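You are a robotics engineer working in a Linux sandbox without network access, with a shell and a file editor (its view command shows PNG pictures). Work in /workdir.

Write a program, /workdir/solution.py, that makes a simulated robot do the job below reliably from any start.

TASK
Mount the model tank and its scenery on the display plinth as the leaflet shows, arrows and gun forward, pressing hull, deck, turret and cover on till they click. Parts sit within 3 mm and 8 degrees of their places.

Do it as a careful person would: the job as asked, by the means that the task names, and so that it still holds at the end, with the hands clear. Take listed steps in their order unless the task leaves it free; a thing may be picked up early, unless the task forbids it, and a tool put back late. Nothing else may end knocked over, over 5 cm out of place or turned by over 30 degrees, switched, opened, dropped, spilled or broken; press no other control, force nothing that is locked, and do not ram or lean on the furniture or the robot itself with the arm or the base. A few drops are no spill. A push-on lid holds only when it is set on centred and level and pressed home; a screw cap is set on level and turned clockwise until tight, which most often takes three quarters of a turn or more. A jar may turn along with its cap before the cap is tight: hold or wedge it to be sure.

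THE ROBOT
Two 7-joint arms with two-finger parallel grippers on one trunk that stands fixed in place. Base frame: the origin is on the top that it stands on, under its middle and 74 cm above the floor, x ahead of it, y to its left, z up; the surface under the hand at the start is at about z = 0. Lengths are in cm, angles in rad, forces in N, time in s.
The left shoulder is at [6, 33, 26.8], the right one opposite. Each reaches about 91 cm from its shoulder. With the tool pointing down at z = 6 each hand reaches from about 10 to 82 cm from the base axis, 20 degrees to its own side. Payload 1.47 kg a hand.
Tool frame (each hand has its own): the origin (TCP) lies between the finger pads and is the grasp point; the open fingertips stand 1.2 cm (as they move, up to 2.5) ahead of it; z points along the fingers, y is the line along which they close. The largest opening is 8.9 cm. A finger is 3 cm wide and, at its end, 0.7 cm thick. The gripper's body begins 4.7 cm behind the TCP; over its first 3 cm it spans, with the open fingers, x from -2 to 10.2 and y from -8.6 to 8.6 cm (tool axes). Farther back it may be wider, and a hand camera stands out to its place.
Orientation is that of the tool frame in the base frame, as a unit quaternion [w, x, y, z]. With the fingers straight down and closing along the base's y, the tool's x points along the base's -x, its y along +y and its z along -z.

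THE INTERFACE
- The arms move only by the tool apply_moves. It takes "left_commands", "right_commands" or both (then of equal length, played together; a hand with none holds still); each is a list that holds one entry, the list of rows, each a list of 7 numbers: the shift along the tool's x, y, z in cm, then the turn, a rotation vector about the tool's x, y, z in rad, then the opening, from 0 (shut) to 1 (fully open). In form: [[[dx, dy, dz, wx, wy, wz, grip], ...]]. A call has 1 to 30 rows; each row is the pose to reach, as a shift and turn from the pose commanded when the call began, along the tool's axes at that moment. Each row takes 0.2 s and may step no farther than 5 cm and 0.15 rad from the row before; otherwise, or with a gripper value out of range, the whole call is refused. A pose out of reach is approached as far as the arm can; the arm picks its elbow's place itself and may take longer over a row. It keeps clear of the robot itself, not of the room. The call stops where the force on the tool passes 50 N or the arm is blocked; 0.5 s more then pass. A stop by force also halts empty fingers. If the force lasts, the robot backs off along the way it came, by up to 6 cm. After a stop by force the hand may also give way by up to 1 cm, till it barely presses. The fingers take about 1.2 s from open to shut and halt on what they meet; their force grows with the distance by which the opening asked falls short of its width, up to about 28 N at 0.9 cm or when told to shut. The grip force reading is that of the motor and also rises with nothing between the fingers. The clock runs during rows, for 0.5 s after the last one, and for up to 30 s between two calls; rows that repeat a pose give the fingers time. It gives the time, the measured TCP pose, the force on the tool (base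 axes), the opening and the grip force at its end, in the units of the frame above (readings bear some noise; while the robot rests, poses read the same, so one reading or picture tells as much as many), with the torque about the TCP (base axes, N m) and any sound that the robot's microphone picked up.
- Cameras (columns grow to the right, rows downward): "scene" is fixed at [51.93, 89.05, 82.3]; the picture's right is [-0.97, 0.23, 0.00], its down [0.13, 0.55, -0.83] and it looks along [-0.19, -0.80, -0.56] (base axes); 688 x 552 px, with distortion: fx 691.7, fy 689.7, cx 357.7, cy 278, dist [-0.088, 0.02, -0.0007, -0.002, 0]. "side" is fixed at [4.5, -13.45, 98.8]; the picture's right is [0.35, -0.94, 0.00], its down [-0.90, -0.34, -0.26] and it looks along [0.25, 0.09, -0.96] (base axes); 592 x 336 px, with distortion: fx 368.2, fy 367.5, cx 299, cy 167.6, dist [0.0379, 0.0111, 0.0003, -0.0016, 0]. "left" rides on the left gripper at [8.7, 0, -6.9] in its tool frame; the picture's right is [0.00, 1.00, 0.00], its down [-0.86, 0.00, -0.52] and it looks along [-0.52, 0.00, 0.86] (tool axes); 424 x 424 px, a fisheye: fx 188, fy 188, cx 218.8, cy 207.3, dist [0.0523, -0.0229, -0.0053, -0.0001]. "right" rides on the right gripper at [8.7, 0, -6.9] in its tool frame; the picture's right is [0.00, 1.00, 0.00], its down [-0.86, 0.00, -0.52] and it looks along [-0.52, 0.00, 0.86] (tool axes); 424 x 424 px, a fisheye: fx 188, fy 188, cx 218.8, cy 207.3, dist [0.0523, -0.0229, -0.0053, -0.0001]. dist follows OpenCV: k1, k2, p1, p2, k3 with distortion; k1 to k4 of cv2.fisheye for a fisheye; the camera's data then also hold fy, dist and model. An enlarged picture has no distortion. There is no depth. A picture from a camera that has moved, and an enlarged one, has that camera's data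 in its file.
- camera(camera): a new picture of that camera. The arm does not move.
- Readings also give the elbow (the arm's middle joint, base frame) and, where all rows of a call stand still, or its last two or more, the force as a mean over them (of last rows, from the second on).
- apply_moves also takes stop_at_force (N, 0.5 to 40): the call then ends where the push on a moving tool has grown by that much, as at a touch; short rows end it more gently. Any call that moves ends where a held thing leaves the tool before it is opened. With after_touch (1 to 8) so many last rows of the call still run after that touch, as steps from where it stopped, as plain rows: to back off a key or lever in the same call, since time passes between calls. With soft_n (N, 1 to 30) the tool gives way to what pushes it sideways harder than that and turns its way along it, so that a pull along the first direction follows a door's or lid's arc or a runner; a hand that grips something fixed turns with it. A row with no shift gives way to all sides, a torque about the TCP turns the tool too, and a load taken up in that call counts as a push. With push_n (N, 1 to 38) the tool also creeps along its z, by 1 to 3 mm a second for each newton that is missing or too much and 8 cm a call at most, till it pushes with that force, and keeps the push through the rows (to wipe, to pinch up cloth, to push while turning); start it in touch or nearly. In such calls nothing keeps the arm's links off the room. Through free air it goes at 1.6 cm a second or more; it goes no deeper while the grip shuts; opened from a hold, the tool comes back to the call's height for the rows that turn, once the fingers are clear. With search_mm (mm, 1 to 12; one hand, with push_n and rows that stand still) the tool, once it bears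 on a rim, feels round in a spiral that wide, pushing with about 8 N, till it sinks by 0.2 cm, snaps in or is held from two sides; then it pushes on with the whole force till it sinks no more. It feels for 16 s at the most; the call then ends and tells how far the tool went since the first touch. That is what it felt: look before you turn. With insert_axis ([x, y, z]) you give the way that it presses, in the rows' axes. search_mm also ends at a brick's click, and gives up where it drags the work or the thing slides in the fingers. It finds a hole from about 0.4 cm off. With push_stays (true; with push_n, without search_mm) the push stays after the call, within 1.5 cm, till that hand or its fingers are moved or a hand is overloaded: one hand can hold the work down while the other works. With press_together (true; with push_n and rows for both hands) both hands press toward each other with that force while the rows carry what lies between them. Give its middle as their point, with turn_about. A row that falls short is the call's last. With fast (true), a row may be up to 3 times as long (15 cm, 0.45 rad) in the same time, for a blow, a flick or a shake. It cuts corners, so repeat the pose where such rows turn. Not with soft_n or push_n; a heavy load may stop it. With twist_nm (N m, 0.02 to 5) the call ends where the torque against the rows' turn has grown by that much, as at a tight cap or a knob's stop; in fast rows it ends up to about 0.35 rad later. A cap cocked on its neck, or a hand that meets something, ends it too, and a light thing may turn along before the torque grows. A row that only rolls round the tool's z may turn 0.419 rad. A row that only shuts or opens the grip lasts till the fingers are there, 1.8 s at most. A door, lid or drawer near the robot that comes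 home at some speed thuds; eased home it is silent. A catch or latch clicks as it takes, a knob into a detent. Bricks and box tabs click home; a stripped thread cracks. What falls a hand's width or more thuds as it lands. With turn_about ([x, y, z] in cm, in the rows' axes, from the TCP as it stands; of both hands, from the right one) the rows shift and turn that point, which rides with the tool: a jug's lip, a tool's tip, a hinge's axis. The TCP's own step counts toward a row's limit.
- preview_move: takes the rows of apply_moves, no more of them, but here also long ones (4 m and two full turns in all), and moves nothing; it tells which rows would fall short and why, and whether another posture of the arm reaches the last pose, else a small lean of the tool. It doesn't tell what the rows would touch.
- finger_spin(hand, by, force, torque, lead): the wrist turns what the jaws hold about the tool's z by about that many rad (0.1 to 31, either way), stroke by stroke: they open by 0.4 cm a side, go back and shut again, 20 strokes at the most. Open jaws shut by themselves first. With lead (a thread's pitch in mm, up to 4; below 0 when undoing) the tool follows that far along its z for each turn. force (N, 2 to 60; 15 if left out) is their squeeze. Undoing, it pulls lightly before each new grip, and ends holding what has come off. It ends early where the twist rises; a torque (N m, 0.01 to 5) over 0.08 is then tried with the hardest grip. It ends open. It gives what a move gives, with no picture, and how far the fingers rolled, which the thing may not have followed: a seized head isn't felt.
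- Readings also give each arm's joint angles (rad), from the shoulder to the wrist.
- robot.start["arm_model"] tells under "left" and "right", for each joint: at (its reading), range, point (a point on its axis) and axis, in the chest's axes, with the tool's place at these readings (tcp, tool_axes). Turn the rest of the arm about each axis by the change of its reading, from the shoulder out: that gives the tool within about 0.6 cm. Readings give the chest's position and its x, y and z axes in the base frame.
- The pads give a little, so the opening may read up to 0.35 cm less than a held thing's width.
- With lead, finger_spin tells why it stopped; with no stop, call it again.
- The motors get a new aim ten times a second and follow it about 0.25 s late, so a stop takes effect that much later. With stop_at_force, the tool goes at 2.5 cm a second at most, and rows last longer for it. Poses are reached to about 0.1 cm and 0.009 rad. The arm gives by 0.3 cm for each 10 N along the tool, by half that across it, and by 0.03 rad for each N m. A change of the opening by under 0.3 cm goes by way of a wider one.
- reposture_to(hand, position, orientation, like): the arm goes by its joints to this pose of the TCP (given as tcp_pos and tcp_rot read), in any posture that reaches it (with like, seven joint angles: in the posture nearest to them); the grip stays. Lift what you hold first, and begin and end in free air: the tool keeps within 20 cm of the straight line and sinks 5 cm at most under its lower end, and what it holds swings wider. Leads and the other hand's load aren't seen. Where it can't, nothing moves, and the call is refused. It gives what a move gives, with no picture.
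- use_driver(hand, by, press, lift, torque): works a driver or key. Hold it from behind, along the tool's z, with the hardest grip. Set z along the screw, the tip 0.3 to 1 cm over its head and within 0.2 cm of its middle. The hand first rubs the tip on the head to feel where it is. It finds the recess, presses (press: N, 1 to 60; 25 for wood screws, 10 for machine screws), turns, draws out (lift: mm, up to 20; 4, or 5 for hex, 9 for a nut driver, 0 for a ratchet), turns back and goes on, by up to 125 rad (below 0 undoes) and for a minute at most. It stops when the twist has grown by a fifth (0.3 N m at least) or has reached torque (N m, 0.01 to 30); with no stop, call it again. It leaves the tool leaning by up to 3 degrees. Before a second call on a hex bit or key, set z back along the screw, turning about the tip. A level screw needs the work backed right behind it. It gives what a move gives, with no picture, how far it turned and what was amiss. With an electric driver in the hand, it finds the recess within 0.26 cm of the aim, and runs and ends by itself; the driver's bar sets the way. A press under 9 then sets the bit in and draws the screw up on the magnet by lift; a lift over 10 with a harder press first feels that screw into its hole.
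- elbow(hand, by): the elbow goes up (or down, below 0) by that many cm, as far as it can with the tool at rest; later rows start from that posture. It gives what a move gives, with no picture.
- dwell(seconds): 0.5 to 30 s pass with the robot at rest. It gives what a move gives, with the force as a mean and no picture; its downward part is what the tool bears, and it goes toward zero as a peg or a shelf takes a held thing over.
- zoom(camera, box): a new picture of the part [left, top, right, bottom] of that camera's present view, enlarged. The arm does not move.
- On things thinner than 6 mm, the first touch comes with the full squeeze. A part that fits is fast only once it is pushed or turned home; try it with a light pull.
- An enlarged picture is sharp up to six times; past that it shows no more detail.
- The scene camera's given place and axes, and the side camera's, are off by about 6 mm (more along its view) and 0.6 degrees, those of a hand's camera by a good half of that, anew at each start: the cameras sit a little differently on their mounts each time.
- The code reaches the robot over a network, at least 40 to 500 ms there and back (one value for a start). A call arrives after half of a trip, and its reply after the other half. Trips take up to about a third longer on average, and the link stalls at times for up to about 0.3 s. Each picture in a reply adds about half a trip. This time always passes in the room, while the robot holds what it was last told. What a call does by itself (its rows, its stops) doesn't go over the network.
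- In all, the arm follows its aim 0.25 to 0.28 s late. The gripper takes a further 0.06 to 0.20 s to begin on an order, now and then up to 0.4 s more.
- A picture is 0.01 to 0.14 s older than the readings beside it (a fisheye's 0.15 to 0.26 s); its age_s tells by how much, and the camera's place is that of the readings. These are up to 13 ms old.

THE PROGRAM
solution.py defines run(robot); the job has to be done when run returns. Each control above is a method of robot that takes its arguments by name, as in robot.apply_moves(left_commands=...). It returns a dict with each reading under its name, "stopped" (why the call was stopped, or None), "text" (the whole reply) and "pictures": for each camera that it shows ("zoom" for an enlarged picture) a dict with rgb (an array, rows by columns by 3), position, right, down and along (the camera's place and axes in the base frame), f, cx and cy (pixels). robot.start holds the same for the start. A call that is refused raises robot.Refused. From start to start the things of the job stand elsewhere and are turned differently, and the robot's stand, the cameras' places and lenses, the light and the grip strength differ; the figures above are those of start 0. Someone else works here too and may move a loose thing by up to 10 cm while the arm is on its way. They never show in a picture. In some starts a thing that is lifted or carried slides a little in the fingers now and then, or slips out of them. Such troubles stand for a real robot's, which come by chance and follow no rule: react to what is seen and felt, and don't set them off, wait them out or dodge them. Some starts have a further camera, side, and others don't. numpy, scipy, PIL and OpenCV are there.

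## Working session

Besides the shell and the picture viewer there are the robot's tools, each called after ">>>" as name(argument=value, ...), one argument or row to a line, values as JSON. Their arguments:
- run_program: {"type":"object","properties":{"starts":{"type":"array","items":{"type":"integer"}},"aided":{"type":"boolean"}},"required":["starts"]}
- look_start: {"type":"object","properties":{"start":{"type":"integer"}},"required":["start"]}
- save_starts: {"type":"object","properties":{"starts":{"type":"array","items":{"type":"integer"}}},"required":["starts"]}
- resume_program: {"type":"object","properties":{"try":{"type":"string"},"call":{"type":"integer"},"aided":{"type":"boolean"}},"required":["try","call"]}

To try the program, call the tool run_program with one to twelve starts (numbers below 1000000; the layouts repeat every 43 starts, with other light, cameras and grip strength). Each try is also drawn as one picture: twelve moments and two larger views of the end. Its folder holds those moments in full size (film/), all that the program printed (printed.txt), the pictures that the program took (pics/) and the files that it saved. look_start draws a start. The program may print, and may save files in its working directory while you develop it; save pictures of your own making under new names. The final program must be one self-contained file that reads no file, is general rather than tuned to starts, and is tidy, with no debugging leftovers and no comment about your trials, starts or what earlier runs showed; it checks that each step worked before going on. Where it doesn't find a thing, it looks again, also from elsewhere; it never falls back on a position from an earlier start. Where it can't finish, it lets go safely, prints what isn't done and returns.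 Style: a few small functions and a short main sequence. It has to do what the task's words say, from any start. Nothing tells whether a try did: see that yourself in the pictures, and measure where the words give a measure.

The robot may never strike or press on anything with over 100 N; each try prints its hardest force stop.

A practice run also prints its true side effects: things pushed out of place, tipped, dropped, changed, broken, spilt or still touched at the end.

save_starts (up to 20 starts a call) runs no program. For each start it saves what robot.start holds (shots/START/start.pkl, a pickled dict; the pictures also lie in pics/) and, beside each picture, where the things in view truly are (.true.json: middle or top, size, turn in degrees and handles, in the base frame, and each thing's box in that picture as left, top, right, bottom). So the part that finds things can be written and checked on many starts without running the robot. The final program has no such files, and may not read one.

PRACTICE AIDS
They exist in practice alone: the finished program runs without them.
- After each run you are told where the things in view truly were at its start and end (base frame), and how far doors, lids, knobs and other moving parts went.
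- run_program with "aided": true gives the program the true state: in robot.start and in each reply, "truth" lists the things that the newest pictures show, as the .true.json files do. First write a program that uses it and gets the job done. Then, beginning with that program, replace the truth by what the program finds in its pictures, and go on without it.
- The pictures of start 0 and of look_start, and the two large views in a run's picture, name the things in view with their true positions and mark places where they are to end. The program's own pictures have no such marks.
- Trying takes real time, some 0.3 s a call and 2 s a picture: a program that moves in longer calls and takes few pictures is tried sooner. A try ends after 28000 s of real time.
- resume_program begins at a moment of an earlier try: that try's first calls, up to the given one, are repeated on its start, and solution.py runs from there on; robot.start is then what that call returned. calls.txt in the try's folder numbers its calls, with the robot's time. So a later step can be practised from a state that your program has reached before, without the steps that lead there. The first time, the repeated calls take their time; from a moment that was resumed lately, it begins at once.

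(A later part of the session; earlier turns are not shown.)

```bash
cd /workdir/dev; ./build.sh; md5sum ../solution.py; cat src/1_geometry.py src/2_kit.py src/3_vision.py
```

```text
1275 sol.py
b746caa587e4ccc60aa070104327f781  ../solution.py
"""Mounts the model tank and its scenery on the display plinth.

Parts are found by colour and outline with the hand cameras, gripped across their sides and lowered
into their seats by touch. Lengths are in cm and angles in rad. A frame is a 4 x 4 matrix. A hand's
pose is (x, y, z, yaw, tilt): yaw is the side on which its camera is, and tilt raises the camera.
"""
from contextlib import suppress
from dataclasses import dataclass
from itertools import combinations_with_replacement, islice, product
from math import atan2, cos, pi, sin, sqrt

import cv2
import numpy as np
from numpy.linalg import inv, norm
from scipy.ndimage import gaussian_filter1d, map_coordinates
from scipy.optimize import least_squares
from scipy.spatial.transform import Rotation


class Setback(Exception):
    """A step did not work, but may when it is tried again."""


# ---------------------------------------------------------------- geometry

def frame(x=0.0, y=0.0, z=0.0, yaw=0.0, pitch=0.0, roll=0.0):
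    matrix = np.eye(4)
    matrix[:3, :3] = Rotation.from_euler("ZYX", [yaw, pitch, roll]).as_matrix()
    matrix[:3, 3] = x, y, z
    return matrix


def nudge(change):
    """The frame of a shift and a rotation vector."""
    matrix = np.eye(4)
    matrix[:3, :3] = cv2.Rodrigues(np.array(change[3:], float))[0]
    matrix[:3, 3] = change[:3]
    return matrix


def change_of(matrix):
    return np.r_[matrix[:3, 3], Rotation.from_matrix(matrix[:3, :3]).as_rotvec()]


def moved(matrix, points):
    return np.asarray(points) @ matrix[:3, :3].T + matrix[:3, 3]


def hand_frame(pose):
    return frame(*pose[:4], -pose[4], pi)


def hand_pose(matrix):
    return np.r_[matrix[:3, 3], atan2(matrix[0, 1], -matrix[1, 1]), atan2(matrix[2, 0], -matrix[2, 2])]


def raised(pose, height):
    return pose + np.array([0, 0, height, 0, 0])


def wrap(angle):
    return (angle + pi) % (2 * pi) - pi


def difference(pose, other):
    return np.r_[pose[:3] - other[:3], wrap(pose[3:] - other[3:])]


def mirrored(*points):
    return np.r_[points, np.multiply(points, [1, -1, 1])].astype(float)


def box(length, width, low, high, x=0.0, y=0.0):
    return np.array(list(product((x - length / 2, x + length / 2), (y - width / 2, y + width / 2), (low, high))))


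def lathe(*rings, x=0.0):
    """A round body, given by (radius, height) pairs."""
    return np.array([(x + r * cos(a), r * sin(a), z) for r, z in rings for a in np.arange(20) * pi / 10])


# ---------------------------------------------------------------- the kit

ONE_WAY = [(0, 0), (pi, pi)]
EITHER_WAY = list(product((0, pi), repeat=2))
ANY_WAY = list(product(np.arange(8) * pi / 4, (pi / 2, -pi / 2)))

# Colours are RGB as shares of the table's.
TABLE, RIM, BLACK, SAND = (1, 1, 1), (0.55, 0.55, 0.55), (0.38, 0.37, 0.35), (0.92, 0.76, 0.51)
BRICK, MORTAR, BRASS, YELLOW = (0.59, 0.33, 0.26), (0.9, 0.71, 0.6), (0.86, 0.7, 0.34), (1.3, 1.07, 0.3)
BLUE, FIR, OLIVE, SOOT = (0.29, 0.43, 0.69), (0.21, 0.42, 0.21), (0.33, 0.35, 0.3), (0.25, 0.25, 0.25)
GREEN, GRILLE, LETTERING, GLASS = (0.45, 0.54, 0.39), (0.35, 0.4, 0.31), (0.6, 0.5, 0.28), (0.966, 1.035, 1)


@dataclass(eq=False)
class Part:
    """A part in its own frame: the origin is under its middle, and its front is toward -x."""
    name: str
    pieces: list                # convex point sets that make up its outline
    paints: list                # (point set, colour) pairs that draw it, in this order
    tint: tuple                 # RGB weights under which it is brighter than its surroundings
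    seat: tuple = (0, 0, 0)     # its place in the plinth's frame
    depth: float = 0.0          # how far it sinks into its seat
    width: float = 0.0          # between the fingers
    grip: float = 0.0           # height of the fingertips over its foot
    ways: list = None           # the hand's yaw on the part and over the plinth
    clicks: bool = False
    clear: bool = False
    falls: tuple = ()           # pitch and roll, in degrees, at which it can lie on its side
    solids: list = None         # the room that it takes up, where that is more than the pieces
    par: float = 0.87           # the likeness at which a find is sure
    pose: np.ndarray = None     # where it was last seen
    likeness: float = 0.0       # how well it matched there
    known: bool = False         # it has been found at some time
    lost: bool = True           # it has to be looked for
    tries: int = 0

    def __post_init__(self):
        self.solids = self.solids or self.pieces
        self.points = np.vstack(self.solids)
        self.spots = np.vstack([list(product(*map(np.linspace, s.min(0), s.max(0), (7, 3, 2)))) for s in self.solids])
        self.radius = norm(self.points[:, :2], axis=1).max()
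        self.colour = self.paints[len(self.pieces) - 1][1]

    def was_near(self, pose):
        return self.known and norm(pose[:2, 3] - self.pose[:2, 3]) < 18

    def lying(self, pitch, roll):
        """Its frame when it lies on the table, turned by so many degrees."""
        turn = frame(0, 0, 0, 0, *np.radians([pitch, roll]))
        return frame(*-turn[:2, 2], -moved(turn, self.points)[:, 2].min()) @ turn

    def rests(self):
        """The frames in which it may lie; at first it stands."""
        return [np.eye(4), *(self.lying(*fall) for fall in self.falls * self.known)]

    def on_table(self):
        rests = *self.rests(), *(self.lying(pitch, 0) for pitch in (90, 180, 270))
        return any(np.allclose(self.pose[2], rest[2]) for rest in rests)

    def top(self):
        return moved(self.pose, self.points)[:, 2].max()


def painted(colour, *pieces):
    return [(piece, colour) for piece in pieces]


def arrow(tip, z):
    return painted(YELLOW, mirrored((tip, 0, z), (tip + 1.38, 0.81, z)), box(1.7, 0.68, z, z, x=tip + 2.15))


def make_kit():
    """The plinth, and then the parts in the order of the leaflet."""
    base, ground = box(20.4, 6.4, 0, 1), box(19.31, 5.32, 1.1, 1.8)
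    wall = [box(3.6, 1, 0, 0.4), *(box(3.47 - 0.475 * i, 0.69, 0.4, 1.555 + 0.239 * i) for i in range(4))]
    plate = [box(4.6, 0.8, 0, 0.4), box(4.6, 0.5, 0.4, 1.85)]
    drums = [box(2, 1.6, 0, 0.4), *(lathe((0.429, 0.4), (0.429, 1.72), x=x) for x in (-0.457, 0.457))]
    tree = [lathe((0.8, 0), (0.8, 0.4)), lathe((0.95, 0.7), (0.95, 1.4), (0.72, 2.4), (0.03, 4.2))]
    hull = [box(9.82, 4.1, 1.65, 1.8),
            mirrored((-5, 2, 1.4), (4.85, 2, 1.4), (-5, 2, 0.85), (4.85, 2, 0.85), (-3.7, 2, 0), (3.5, 2, 0))]
    deck = [mirrored((-4.92, 2.03, 0.33), (4.92, 2.03, 0.33), (-3.35, 1.94, 1), (4.84, 1.94, 1)), box(8.7, 2.5, 0, 0.3)]
    octagon = [(-2.34, 0.69), (-1.33, 1.66), (1.12, 1.66), (2.34, 1.245)]
    turret = [mirrored(*[(x, y, z) for x, y in octagon for z in (0.35, 1.2)]), box(5.9, 0.22, 0.8, 1, x=-5.25)]
    sight, rim = box(0.25, 0.25, 1.5, 1.5, -1.15, 0.68), box(19.8, 5.8, 0, 0.15)
    case = box(19.8, 5.8, 0, 5.8)
    bars = [bar * (side, side, 1) for bar in (box(20, 0.4, 0, 0.3, y=2.8), box(0.4, 6, 0, 0.3, x=9.8)) for side in (1, -1)]
    return [
        Part("plinth", [ground], [(base, BLACK), (ground, SAND), *arrow(-1.61, 1.8)], (0.5, 0.5, -1),
             solids=[base, ground]),
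        Part("wall", wall, [*painted(BRICK, *wall), (box(2.8, 0.6, 2.1, 2.1), MORTAR)], (1, -0.7, -0.7),
             (-7.2, 1.7, 1.3), 0.5, 0.71, 0.75, EITHER_WAY, falls=((0, 95),), par=0.82),
        Part("name plate", plate, [*painted(BRASS, *plate), (box(3.8, 0, 0.85, 1.4), LETTERING)], (0.5, 0.5, -1.2),
             (-6.9, -1.8, 1.3), 0.5, 0.53, 0.75, EITHER_WAY, falls=((0, 96),), par=0.82),
        Part("drums", drums, painted(BLUE, *drums), (-1, -0.3, 1),
             (7.99, -1.33, 1.3), 0.5, 0.83, 0.75, EITHER_WAY, falls=((0, 106), (95, 0))),
        Part("tree", tree, list(zip(tree, (SAND, FIR))), (-0.4, 0.2, -0.6),
             (8.1, 1.3, 1.3), 0.5, 2.0, 0.7, ANY_WAY, falls=((0, 99),)),
        Part("hull", hull, painted(OLIVE, *hull) + arrow(-2.77, 0.63), (-0.4, 0, -0.4),
             (0.85, 0, 1.8), 0.25, 4.09, 0.6, ONE_WAY, clicks=True),
        Part("deck", deck, [*painted(GREEN, *deck), (box(2.4, 3, 1, 1, x=3.2), GRILLE)], (-0.5, 1, -0.8),
             (0.85, 0, 3.27), 0.3, 3.96, 0.48, ONE_WAY, clicks=True),
        Part("turret", turret, [*painted(GREEN, *turret), (sight, SOOT)], (-0.5, 1, -0.8),
             (0.63, 0, 3.9), 0.37, 3.43, 0.48, ONE_WAY, clicks=True,
             solids=[turret[0], box(5.9, 1.6, 0.35, 1.2, x=-5.25), box(2, 2, 0, 1.5)]),
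        Part("cover", [rim], [(case, GLASS), *painted(RIM, *bars)], (-0.3, -0.3, -0.3),
             (0, 0, 1), 0.8, 5.82, 3.0, EITHER_WAY, clicks=True, clear=True,
             falls=((0, 90), (0, 180)), solids=[case], par=0.68),
    ]


# ---------------------------------------------------------------- measuring by outline

MOUNT = np.array([[0, -0.8557, -0.5175, 8.673], [1, 0, 0, 0], [0, -0.5175, 0.8557, -6.917], [0, 0, 0, 1]])
CAST = (0.96, 0.99, 1)  # the table's hue beside white


def project(lens, camera, points):
    seen = (points - camera[:3, 3]) @ camera[:3, :3]
    if lens.get("model") == "fisheye":
        off_axis = np.hypot(seen[..., :1], seen[..., 1:2]) + 1e-9
        angle = np.arctan2(off_axis, seen[..., 2:])
        scale = angle * np.polyval([*lens["dist"][::-1], 1], angle ** 2) / off_axis
    else:
        scale = 1 / np.maximum(seen[..., 2:], 0.5)
    return seen[..., :2] * scale * lens["f"] + [lens["cx"], lens["cy"]]


def zoom_box(lens, camera, points):
    """The box in the fisheye picture whose enlargement, which is free of distortion, shows the points."""
    rays = np.clip(project(dict(f=1, cx=0, cy=0), camera, points), (-1.6, -1.4), (1.6, 0.8))
    middle, half = (rays.min(0) + rays.max(0)) / 2, max(0.19, np.ptp(rays, axis=0).max() / 2 + 0.08)
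    square = np.array([[(middle[0] + x, middle[1] + y, 1) for x in (-half, half)] for y in (-half, half)])
    corners = project(lens, np.eye(4), square)
    edges = corners[:, 0, 0].max(), corners[0, :, 1].max(), corners[:, 1, 0].min(), corners[1, :, 1].min()
    return [int(edge) for edge in np.clip(np.add(edges, (-2, -2, 3, 3)), 0, lens["rgb"].shape[0] - 1)]


class View:
    """A picture of a hand's camera, with a mask of what is hidden in it and a drawing of what is expected."""

    def __init__(self, picture, white, mount_error):
        self.picture, self.mount_error = picture, mount_error
        self.rgb = (picture["rgb"] / white / CAST).astype(np.float32)
        self.nominal = np.eye(4)
        self.nominal[:3] = np.transpose([picture[key] for key in ("right", "down", "along", "position")])
        self.eye, self.hand = self.nominal[:3, 3], self.nominal @ inv(MOUNT)
        self.hidden, self.backdrop = np.zeros(self.rgb.shape[:2], np.uint8), np.ones_like(self.rgb)
        if picture.get("model") == "fisheye":
            self.hidden = cv2.dilate(cv2.erode(np.uint8(picture["rgb"].max(2) < 12), np.ones((5, 5))), np.ones((15, 15)))

    def hide(self, pieces):
        self.hidden |= cv2.dilate(self.mask(pieces), np.ones((15, 15)))

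    def project(self, points):
        return project(self.picture, self.nominal @ nudge(self.mount_error), points)

    def mask(self, pieces):
        mask = np.zeros(self.rgb.shape[:2], np.uint8)
        for piece in pieces:
            fill(mask, self.project(piece), 1)
        return mask


def fill(image, pixels, value):
    cv2.fillConvexPoly(image, cv2.convexHull(np.round(pixels * 16).astype(np.int32)), value, shift=4)


def outline(view, part, pose):
    """Points of the part that lie on its visible outline, with their outward directions in the picture."""
    points, normals = [], []
    for piece in part.pieces:
        pixels = view.project(moved(pose, piece))
        corners = cv2.convexHull(pixels.astype(np.float32), returnPoints=False).ravel()
        for i, j in zip(corners, np.roll(corners, -1)):
            side = pixels[j] - pixels[i]
            count = int(np.clip(norm(side) / 3, 1, 300))
            points.extend(piece[i] + np.outer((np.arange(count) + 0.5) / count, piece[j] - piece[i]))
            normals.extend([side[::-1] * [1, -1] / (norm(side) + 1e-9)] * count)
    points, normals = np.array(points), np.array(normals)
    covered = view.mask([moved(pose, piece) for piece in part.pieces]) | view.hidden
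    covered = np.pad(covered[5:-5, 5:-5], 5, constant_values=1)
    beside = view.project(moved(pose, points)) + 2 * normals
    visible = map_coordinates(covered, beside.T[::-1], order=0, cval=1) == 0
    return points[visible], normals[visible]


def nearest_edges(view, part, pose, reach):
    """Pairs the outline with the edges within `reach` pixels, and tells which of those are distinct."""
    points, normals = outline(view, part, pose)
    if len(points) < 20:
        raise Setback(f"the {part.name} went out of sight")
    contrast = cv2.GaussianBlur(view.rgb, (0, 0), 0.7)
    contrast = (np.log(0.2 + contrast) if reach > 3 else contrast) @ part.tint   # the log hides shading but shifts edges
    steps = np.arange(-reach - 3, reach + 3.1, 0.5)
    pixels = view.project(moved(pose, points))
    lines = pixels[:, None] + steps[:, None] * normals[:, None]
    fall = -gaussian_filter1d(map_coordinates(contrast, lines.T[::-1], order=1, mode="nearest").T, 2, order=1)
    peak = (fall * np.exp(-0.5 * (steps / reach) ** 2))[:, 6:-6].argmax(1) + 6
    before, at, after = (fall[np.arange(len(peak)), peak + i] for i in (-1, 0, 1))
    offset = steps[peak] + np.clip(0.25 * (before - after) / np.minimum(before - 2 * at + after, -1e-9), -0.5, 0.5)
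    distinct = (at > np.maximum(before, after)) & (at > max(0.006, 0.25 * np.median(at)))
    return points, normals, pixels + offset[:, None] * normals, distinct


def misfit(view, pose, edges):
    points, normals, pixels, distinct = edges
    return ((view.project(moved(pose, points)) - pixels) * normals).sum(1)[distinct]


def shifted(pose, x, y, yaw):
    """The pose slid over the table and turned on the spot."""
    return frame(*(pose[:3, 3] + (x, y, 0)), yaw) @ frame(*-pose[:3, 3]) @ pose


def solve(errors, count, reach):
    """The small amounts that do away with most of the errors; those that are far out count little."""
    def softened(amounts):
        sizes = errors(amounts) / scale
        return np.r_[scale * np.sign(sizes) * np.sqrt(np.log1p(sizes ** 2)), 10 * amounts]

    scale = max(0.7, reach / 4)
    return least_squares(softened, np.zeros(count), x_scale="jac", max_nfev=15).x


def fit(view, part, pose):
    """The pose near the given one at which the part's outline lies on the picture's edges."""
    pixels_per_cm = view.picture["f"] / norm(pose[:3, 3] - view.eye)
    for reach in np.geomspace(np.clip(0.3 * pixels_per_cm, 6, 16), 3, 4).round():
        edges = nearest_edges(view, part, pose, reach)
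        pose = shifted(pose, *solve(lambda x: misfit(view, shifted(pose, *x), edges), 3, reach))
    return pose


def support(view, part, pose):
    """The share of the outline that the picture bears out."""
    edges = nearest_edges(view, part, pose, 4)
    return (abs(misfit(view, pose, edges)) < 2).sum() / len(edges[0])


def fit_mount(views, part, pose):
    """Finds a part's pose together with the mount error that several views of it share."""
    mount_error = views[0].mount_error
    for reach in (24, 14, 8, 5, 3):
        edges = [nearest_edges(view, part, pose, reach) for view in views]
        so_far = mount_error.copy()

        def errors(x):
            mount_error[:] = so_far + x[3:]
            trial = shifted(pose, *x[:3])
            return np.concatenate([*map(misfit, views, [trial] * len(views), edges), mount_error[3:] / 0.005])

        amounts = solve(errors, 9, reach)
        mount_error[:] = so_far + amounts[3:]
        pose = shifted(pose, *amounts[:3])
    return pose
```

```bash
cd /workdir/dev; cat src/4_search.py src/5_arm.py
```

```text
# ---------------------------------------------------------------- finding by colour

OPPONENTS = np.array([[0.25, 2.4, 0.6], [0.25, -3.3, 0.6], [0.25, 0.9, -1.2]], np.float32)


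def signature(rgb):
    """Brightness, redness and yellowness on a log scale, with strong ones damped; all are zero for the table."""
    signs = np.log((rgb + 0.1) / 1.1) @ OPPONENTS
    return signs / np.sqrt(1 + 0.4 * (signs ** 2).sum(-1, keepdims=True))


def overhead(view, part, grid, cell):
    """The signatures at a level grid of points, and how well each of them is seen."""
    pixels = view.project(grid).astype(np.float32)
    blur = 0.01 + 0.3 * np.median(norm(np.diff(pixels, axis=0), axis=2))
    rgb = cv2.remap(cv2.GaussianBlur(view.rgb, (0, 0), blur), pixels, None, cv2.INTER_LINEAR)
    seen = cv2.remap(1 - view.hidden, pixels, None, cv2.INTER_NEAREST).astype(np.float32)
    table = cv2.morphologyEx(rgb[..., 2], cv2.MORPH_CLOSE, np.ones((int(8 / cell) | 1,) * 2))
    signs = signature(rgb / np.maximum(table, 0.45)[..., None])
    if part.clear:  # all that shows of it is a thin rim and a faint green tinge
        rim = cv2.morphologyEx(signs[..., 0], cv2.MORPH_BLACKHAT, np.ones((int(1 / cell) | 1,) * 2))
        tinge = np.median(np.r_[0, signs[seen > 0, 1]]) - cv2.medianBlur(signs[..., 1], 5)
        signs = np.dstack([-0.35 * np.clip((rim - 0.012) / 0.04, 0, 1),
                           np.float32(np.interp(tinge, (0.01, 0.03, 0.1, 0.15), (0, -0.18, -0.18, 0))),
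                           0.3 * norm(signs, axis=2)])
    else:           # hues that the part does not have count less
        hues = signature(np.float32([colour for _, colour in part.paints]))
        kinship = (signs @ hues.T / norm(hues, axis=1)).max(2) / (norm(signs, axis=2) + 1e-6)
        signs *= np.clip(4 * kinship - 2.7, 0.55, 1)[..., None]
    backdrop = cv2.remap(view.backdrop, pixels, None, cv2.INTER_NEAREST, borderValue=TABLE)
    before = (backdrop != TABLE).any(2)     # there, only a change from the expected colour to the part's counts
    hue, behind = signature(np.float32(part.colour)), signature(backdrop[before])
    apart = norm(hue - behind, axis=1) + 1e-6
    share = (norm(signs[before] - behind, axis=1) - norm(signs[before] - hue, axis=1)) / apart
    signs[before] = np.outer(np.clip(0.5 + share, 0, 1), hue)
    seen[before] *= (apart > 0.17) & (not part.clear)
    return signs * seen[..., None], seen


def drawing(view, part, pose, middle, radius, cell):
    """How the part at that pose would look on the grid round `middle`, and the area that it spans."""
    eye, count = view.eye, 2 * radius + 1
    rgb, area = np.ones((3 * count, 3 * count, 3), np.float32), np.zeros((count, count), np.float32)
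    for piece, colour in part.paints:
        rays = moved(pose, piece) - eye
        cells = (eye + rays * (middle[2] - eye[2]) / rays[:, 2:] - middle)[:, :2] / cell + radius
        fill(rgb, 3 * cells + 1, colour)
        fill(area, cells, 1)
    margin = cv2.getStructuringElement(cv2.MORPH_ELLIPSE, (2 * int(1.3 / cell) + 1,) * 2)
    return signature(cv2.blur(rgb, (5, 5))[1::3, 1::3]), cv2.dilate(area, margin)


def matches(views, part, poses, reach):
    """Slides drawings of the part at these poses over the table. Yields likeness (up to 1) and pose, best first."""
    middle = np.r_[poses[0][:2, 3], moved(poses[0], part.pieces[-1])[:, 2].mean()]
    size = norm(np.vstack(part.pieces), axis=1).max() + 2
    cell = 0.25 if reach[0] > 10 else size / 60
    radius = int(size / cell)
    xs, ys = (np.arange(-int(r / cell) - radius, int(r / cell) + radius + 1) * cell for r in reach)
    likeness = np.zeros((len(poses), len(ys) - 2 * radius, len(xs) - 2 * radius), np.float32)
    for view in views:
        signs, seen = overhead(view, part, middle + np.stack(np.meshgrid(xs, ys, 0), -1)[:, :, 0], cell)
        weights = np.dstack([0.3 + 0.7 * seen, (signs ** 2).sum(2)])
        for k, pose in enumerate(poses):
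            drawn, area = drawing(view, part, pose, middle, radius, cell)
            likeness[k] += (2 * cv2.matchTemplate(signs, drawn, cv2.TM_CCORR)
                            / cv2.matchTemplate(weights, np.dstack([(drawn ** 2).sum(2), area]), cv2.TM_CCORR))
    while True:
        k, j, i = np.unravel_index(likeness.argmax(), likeness.shape)
        yield likeness[k, j, i] / len(views), shifted(poses[k], xs[i + radius], ys[j + radius], 0)
        likeness[:, max(0, j - radius):j + radius, max(0, i - radius):i + radius] = 0


def settled(views, part, pose):
    """The best match that is found by raising and tilting the part from that pose."""
    changes = np.array(list(product((0, -1, 1), repeat=4))) * (0.5, 0.25, 0.17, 0.1)
    for step in (1, 1, 1, 0.5, 0.5, 0.25):
        poses = [frame(z=z) @ pose @ nudge([0, 0, 0, *turn]) for z, *turn in step * changes]
        likeness, pose = next(matches(views, part, [p for p in poses if moved(p, part.points)[:, 2].min() > -0.2], (1, 1)))
    return likeness, pose


def shows_top(views, part, pose):
    """Tells whether the mark on the part's top is there."""
    mark, colour = part.paints[len(part.pieces)]
    due, shares = signature(np.float32(colour)) - signature(np.float32(part.colour)), []
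    for view in views:
        fitted, signs = fit(view, part, pose), signature(view.rgb)
        on_mark, on_body = (signs[view.mask([moved(fitted, piece)]) > 0] for piece in (mark, part.pieces[0]))
        if len(on_mark):
            shares.append((on_mark.mean(0) - np.median(on_body, axis=0)) @ due / (due @ due))
    return not shares or np.mean(shares) > 0.35


def all_ways(part, place, levels=(0,), turns=72):
    """The poses in which the part may lie at that place."""
    return [frame(*place, level, turn * 2 * pi / turns) @ rest
            for level in levels for rest in part.rests() for turn in range(turns)]


def sweep(view, part):
    """The likeliest places of the part in the strip of the table under a lookout."""
    return matches([view], part, all_ways(part, (28, view.eye[1] - 3), turns=48), (22 if part.clear else 32, 17))


# ---------------------------------------------------------------- the arms

FULL_OPENING = 8.9
BASES = {"left": np.array([6, 33]), "right": np.array([6, -33])}
PARKED = {"left": (44, 48, 46, 0, 0), "right": (14, -70, 30, -1.4, 0)}
EASY_JOINTS = [0, -0.3, 0, 2.1, 0, 1.3, 0]
POSTS, POST_RADIUS = [(0, 0), *BASES.values()], 6.5     # the robot's mast and columns
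LANE = 31           # x of the free lane between the robot and the leaflet
LEAFLET_FOOT = 43   # the leaflet is taken to lean back from here unless a part shows that there is more room
CARRY = 7.4         # hand and load travel this high, above all parts

PROFILE = [(3.7, -15), (3, -9), (2.4, -4.8), (0, -4.8), (-2.4, -4.8), (-2.7, -7), (-3, -10), (-3.7, -15), (-4.5, -22)]
BODY = mirrored(*[(x, y, z) for x, z in PROFILE for y in (0, 2.6, 5.2)],                       # the gripper's housing,
                (-5.7, 1.6, -8.4), (-5.7, 0, -8.4), (-5.7, 1.6, -12),                          # its plug
                (9.8, 2, -6.7), (9.8, 0, -6.7), (11, 2, -8.8), (7, 1.5, -7), (4.5, 1.5, -7))   # and its camera


def fingertip(opening):
    """How far the fingertips stand ahead of the TCP."""
    return sqrt(5.5 ** 2 - (opening / 2 - 0.9) ** 2) - 3


def fingers(opening):
    tip, half = fingertip(opening), opening / 2
    profile = [(half, tip), (half + 0.35, tip), (half + 0.7, tip), (half + 1.15, tip - 0.9), (half + 1.6, tip - 1.8),
               (half + 2.5, -1.5), (5.2 + 0.4 * opening, -4), (half, -2), (half, 0)]
    finger = np.array([(x, y, z) for x in np.linspace(-1.5, 1.5, 7) for y, z in profile])
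    return [finger, finger * [1, -1, 1]]


def hand_points(opening):
    return np.vstack([*fingers(opening), BODY])


def room_gaps(points, foot=LEAFLET_FOOT):
    """How far the points keep from the robot's posts and the leaflet."""
    leaflet = (foot + 0.7 * points[:, 2] - points[:, 0]).min()
    return np.array([leaflet, *(norm(points[:, :2] - post, axis=1).min() - POST_RADIUS for post in POSTS)])


def room_cost(points, foot=LEAFLET_FOOT):
    return np.maximum(0, 1 - room_gaps(points, foot)) @ (2, 2, 3, 3)


def above(pose, shape, height=CARRY):
    """The pose raised till all of the shape that rides on the tool is at least that high."""
    return raised(pose, max(0, height - moved(hand_frame(pose), shape)[:, 2].min()))


class Arm:
    def __init__(self, robot, side):
        self.robot, self.side, self.base = robot, side, BASES[side]
        self.lens = robot.start["pictures"][side]
        self.white = np.median(self.lens["rgb"][-55:-25, 180:260], axis=(0, 1))     # the gripper's white body
        self.mount_error, self.calibrated = np.zeros(6), False
        self.bias = np.eye(4)       # from the TCP's reading to where the camera's data put it
        self.grip, self.clicks = 1.0, 0     # clicks counts the catches that took, less those that gave way
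        self.load, self.hold = None, None   # the held part and its frame in the tool's
        self.tried = []             # the frames at which it has meant to grip
        self.stalls, self.tangled = 0, False    # how often it has fallen short, and whether it just has
        self.locate(robot.start)

    def locate(self, reply):
        """Takes the hand's pose from the readings alone."""
        self.read(reply)
        self.aim = self.at          # the commanded frame, from which rows count
        self.doubt = 0.01           # its variance
        self.pose = hand_pose(self.at)
        roll = reply[f"{self.side}_joint angles"][6]
        wound = self.azimuth(self.pose) + (roll if self.side == "left" else -roll)
        self.pose[3] = wound + wrap(self.pose[3] - wound)

    def read(self, reply):
        w, *vector = reply[f"{self.side}_tcp_rot"]
        self.at = nudge([*reply[f"{self.side}_tcp_pos"], *Rotation.from_quat([*vector, w]).as_rotvec()]) @ self.bias
        self.opening = float(np.clip(reply[f"{self.side}_width"], 0, FULL_OPENING))
        self.elbow_height = reply[f"{self.side}_elbow"][2]
        self.clicks += str(reply.get("heard")).count("snap") - str(reply.get("heard")).count("pop")

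    def shape(self):
        """Points of the hand and its load, in the tool frame."""
        return np.vstack([hand_points(self.opening), *self.load_pieces()])

    def load_pieces(self):
        return [moved(self.hold, piece) for piece in self.load.solids] if self.load else []

    def wrist(self, pose):
        """Where the wrist is from the shoulder."""
        x, y, z, yaw, tilt = pose
        return np.r_[(x, y) - self.base, z - 26.8] + 24.7 * np.r_[-sin(tilt) * cos(yaw), -sin(tilt) * sin(yaw), cos(tilt)]

    def azimuth(self, pose):
        return atan2(*self.wrist(pose)[1::-1])

    def unwound(self, pose):
        """The same pose, with its yaw counted so that the wrist is turned by less than half a turn."""
        return np.r_[pose[:3], self.azimuth(pose) + wrap(pose[3] - self.azimuth(pose)), pose[4]]

    def strain(self, pose):
        """Grows as the pose folds, stretches or twists the arm, or lays it against the mast or a column."""
        wrist, twist = self.wrist(pose), abs(pose[3] - self.azimuth(pose))
        mast = norm(self.base + wrist[:2] * np.clip(-self.base @ wrist[:2] / (wrist[:2] @ wrist[:2]), 0, 1))
        other = norm(wrist[:2] + (0, 2 * self.base[1]))
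        column = min(norm(0.64 * pose[:2] + 0.36 * (self.base + wrist[:2]) - base) for base in BASES.values())
        excess = np.maximum(0, (21 - norm(wrist[:2]), norm(wrist) - 64, 10 * (twist - 2.4),
                                13 - mast, 23 - other, 3 * (13 - column)))
        return 0.3 * excess @ excess + 0.1 * twist

    def distrust(self, hand):
        """Grows with each stall of the arm, and with each earlier try to grip at that frame."""
        return 1.5 * (self.stalls + sum(norm((hand - earlier) * (8, 8, 8, 0.5)) < 1.2 for earlier in self.tried))

    def easy_near(self, pose):
        """The pose, shifted as little as it takes to make it easy and clear of the room."""
        def cost(shift):
            trial = pose + shift
            return 0.2 * norm(shift) + self.strain(trial) + 3 * room_cost(moved(hand_frame(trial), shape))

        shape = self.shape()
        return pose + min(((x, y, 0, 0, 0) for x, y in product(range(-21, 22, 3), repeat=2)), key=cost)

    def route(self, start, goal, shape):
        """Poses that lead up, across and down to the goal, by way of the lane where that is clearer."""
        goal, level = self.unwound(goal), min(max(start[2], goal[2]), 24)
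        twists = [pose[3] - self.azimuth(pose) for pose in (start, goal)]

        def across(*vias):
            corners = np.array([start[:2], *vias, goal[:2]])
            poses = np.linspace(start, goal, 7)
            poses[:, 2] = np.maximum(poses[:, 2], level)
            for axis in (0, 1):
                poses[:, axis] = np.interp(range(7), np.linspace(0, 6, len(corners)), corners[:, axis])
            for pose in poses:
                pose[3] = np.clip(pose[3], *(self.azimuth(pose) + np.r_[min(-2.5, *twists), max(2.5, *twists)]))
            return poses

        def cost(poses):
            worst = max(self.strain(pose) + 3 * room_cost(moved(hand_frame(pose), shape)) for pose in poses)
            return worst + 0.02 * norm(np.diff(poses[:, :2], axis=0), axis=1).sum()

        ways = [across(), across((LANE, (start[1] + goal[1]) / 2)), across((LANE, start[1]), (LANE, goal[1]))]
        return [*min(ways, key=cost), goal]

    def rows(self, poses):
        rows, last = [], np.array([0, 0, 0, 1.0])
        for pose in poses:
            step = inv(self.aim) @ hand_frame(pose)
            turn = Rotation.from_matrix(step[:3, :3]).as_quat()
            last = turn if turn @ last > 0 else -turn
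            vector = last[:3] * 2 * atan2(norm(last[:3]), last[3]) / (norm(last[:3]) + 1e-12)
            rows.append([float(value) for value in (*step[:3, 3], *vector, self.grip)])
        return {f"{self.side}_commands": [rows]}

    def reaches(self, poses):
        try:
            return "every row is in reach" in self.robot.preview_move(**self.rows(poses))["text"]
        except self.robot.Refused:
            return False

    def play(self, poses, **limits):
        """One call of rows. Tells whether it was stopped on the way."""
        reply = self.robot.apply_moves(**self.rows(poses), **limits)
        self.read(reply)
        nearest = min(poses, key=lambda pose: norm(hand_frame(pose) - self.at))
        self.track(nearest if reply["stopped"] else poses[-1], "push_n" in limits)
        if self.load and self.opening < self.grip * FULL_OPENING + 0.1:
            part, self.load = self.load, None
            part.pose = frame(*self.pose[:2])
            raise Setback(f"the {part.name} slipped out of the fingers")
        if any("out of reach" in key for key in reply) and not reply["stopped"] and norm(self.pose - poses[-1]) > 0.3:
            self.stalls, self.tangled = self.stalls + 1, True
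            raise Setback(f"the {self.side} arm fell short")
        return bool(reply["stopped"])

    def track(self, expected, crept=False):
        """Updates the commanded frame, weighing where it should be against where the hand has landed."""
        miss = difference(hand_pose(self.at), expected)
        astray = crept or norm(miss[:3]) > 0.3 or norm(miss[3:]) > 0.02
        self.doubt += astray + (0.003 * norm(expected - self.pose)) ** 2 + 0.012 ** 2
        trust = self.doubt / (self.doubt + 0.05 ** 2)
        self.doubt *= 1 - trust
        self.aim = hand_frame(expected) @ nudge(trust * change_of(inv(hand_frame(expected)) @ self.at))
        self.pose = expected + miss * astray

    def move(self, *goals, step=4.0, **limits):
        """Goes through the goals in straight lines and comes to rest. Tells whether it was stopped."""
        poses = [self.pose]
        for goal in goals:
            change = goal - poses[-1]
            count = int(max(norm(change[:3]) / step, norm(change[3:]) / 0.13)) + 1
            poses.extend(np.linspace(poses[-1], goal, count + 1)[1:])
        poses = poses[1:] + poses[-1:] * 2
        return any(self.play(poses[i:i + 30], **limits) for i in range(0, len(poses), 30))

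    def untangle(self):
        """Goes by its joints to an easy posture over the lane."""
        with suppress(Setback):
            self.move(above(self.pose, self.shape(), CARRY + 6))
        self.tangled = False
        self.locate(self.robot.reposture_to(hand=self.side, position=[LANE + 3, 0.8 * float(self.base[1]), 28],
                                            orientation=[0, 1, 0, 0], like=EASY_JOINTS))

    def travel(self, goal):
        if self.tangled:
            self.untangle()
        if self.elbow_height < 41:
            self.read(self.robot.elbow(hand=self.side, by=20))
        if self.move(*self.route(self.pose, np.array(goal, float), self.shape())):
            raise Setback(f"the {self.side} arm was stopped on its way")

    def rise(self):
        self.move(above(self.pose, self.shape()), step=1.5)

    def touch(self, goal, force=1.5):
        """Creeps toward the goal till the hand bears on something. Gives its height over the goal."""
        self.move(raised(goal, -0.3), step=0.05, stop_at_force=force)
        return self.at[2, 3] - goal[2]

    def push(self, poses, force):
        """Goes through the poses while it pushes down."""
        self.play(poses, push_n=force, insert_axis=(-self.aim[2, :3]).tolist())

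    def wiggle(self, centre, radii, force):
        """Pushes down lightly while it goes round the centre in a spiral."""
        spiral = [centre[:2] + radius * np.r_[cos(0.7 * i), sin(0.7 * i)] for i, radius in enumerate([*radii, 0, 0])]
        self.push([np.r_[place, self.pose[2], centre[3:]] for place in spiral], force)

    def park(self):
        self.travel(PARKED[self.side])

    def open(self, opening=FULL_OPENING):
        before, self.grip = self.grip, min(1.0, opening / FULL_OPENING)
        if self.grip != before:
            self.read(self.robot.apply_moves(**{f"{self.side}_commands": [[[0, 0, 0, 0, 0, 0, self.grip]]]}))

    def ease(self):
        """Eases the shut fingers to a grip that suits a small part."""
        self.open(max(self.opening - 0.62, 0.6 * self.opening))

    def release(self):
        self.load = None
        self.open(self.opening + 0.8)
        self.rise()

    def abandon(self):
        """Lowers the load where it is and lets go."""
        self.move(raised(self.pose, -moved(self.at, self.shape())[:, 2].min()), step=0.3, stop_at_force=3)
        self.release()

    def look(self, points=None):
        """A new picture, enlarged round the points if any are given."""
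        if points is None:
            picture = self.robot.camera(camera=self.side)["pictures"][self.side]
        else:
            edges = zoom_box(self.lens, self.at @ MOUNT @ nudge(self.mount_error), points)
            picture = self.robot.zoom(camera=self.side, box=edges)["pictures"]["zoom"]
        view = View(picture, self.white, self.mount_error)
        opaque = fingers(self.opening) + ([] if self.load and self.load.clear else self.load_pieces())
        view.hide([moved(view.hand, piece) for piece in opaque])
        offset = nudge(change_of(inv(self.at) @ view.hand))
        self.bias, self.at, self.aim = self.bias @ offset, self.at @ offset, self.aim @ offset
        return view
```

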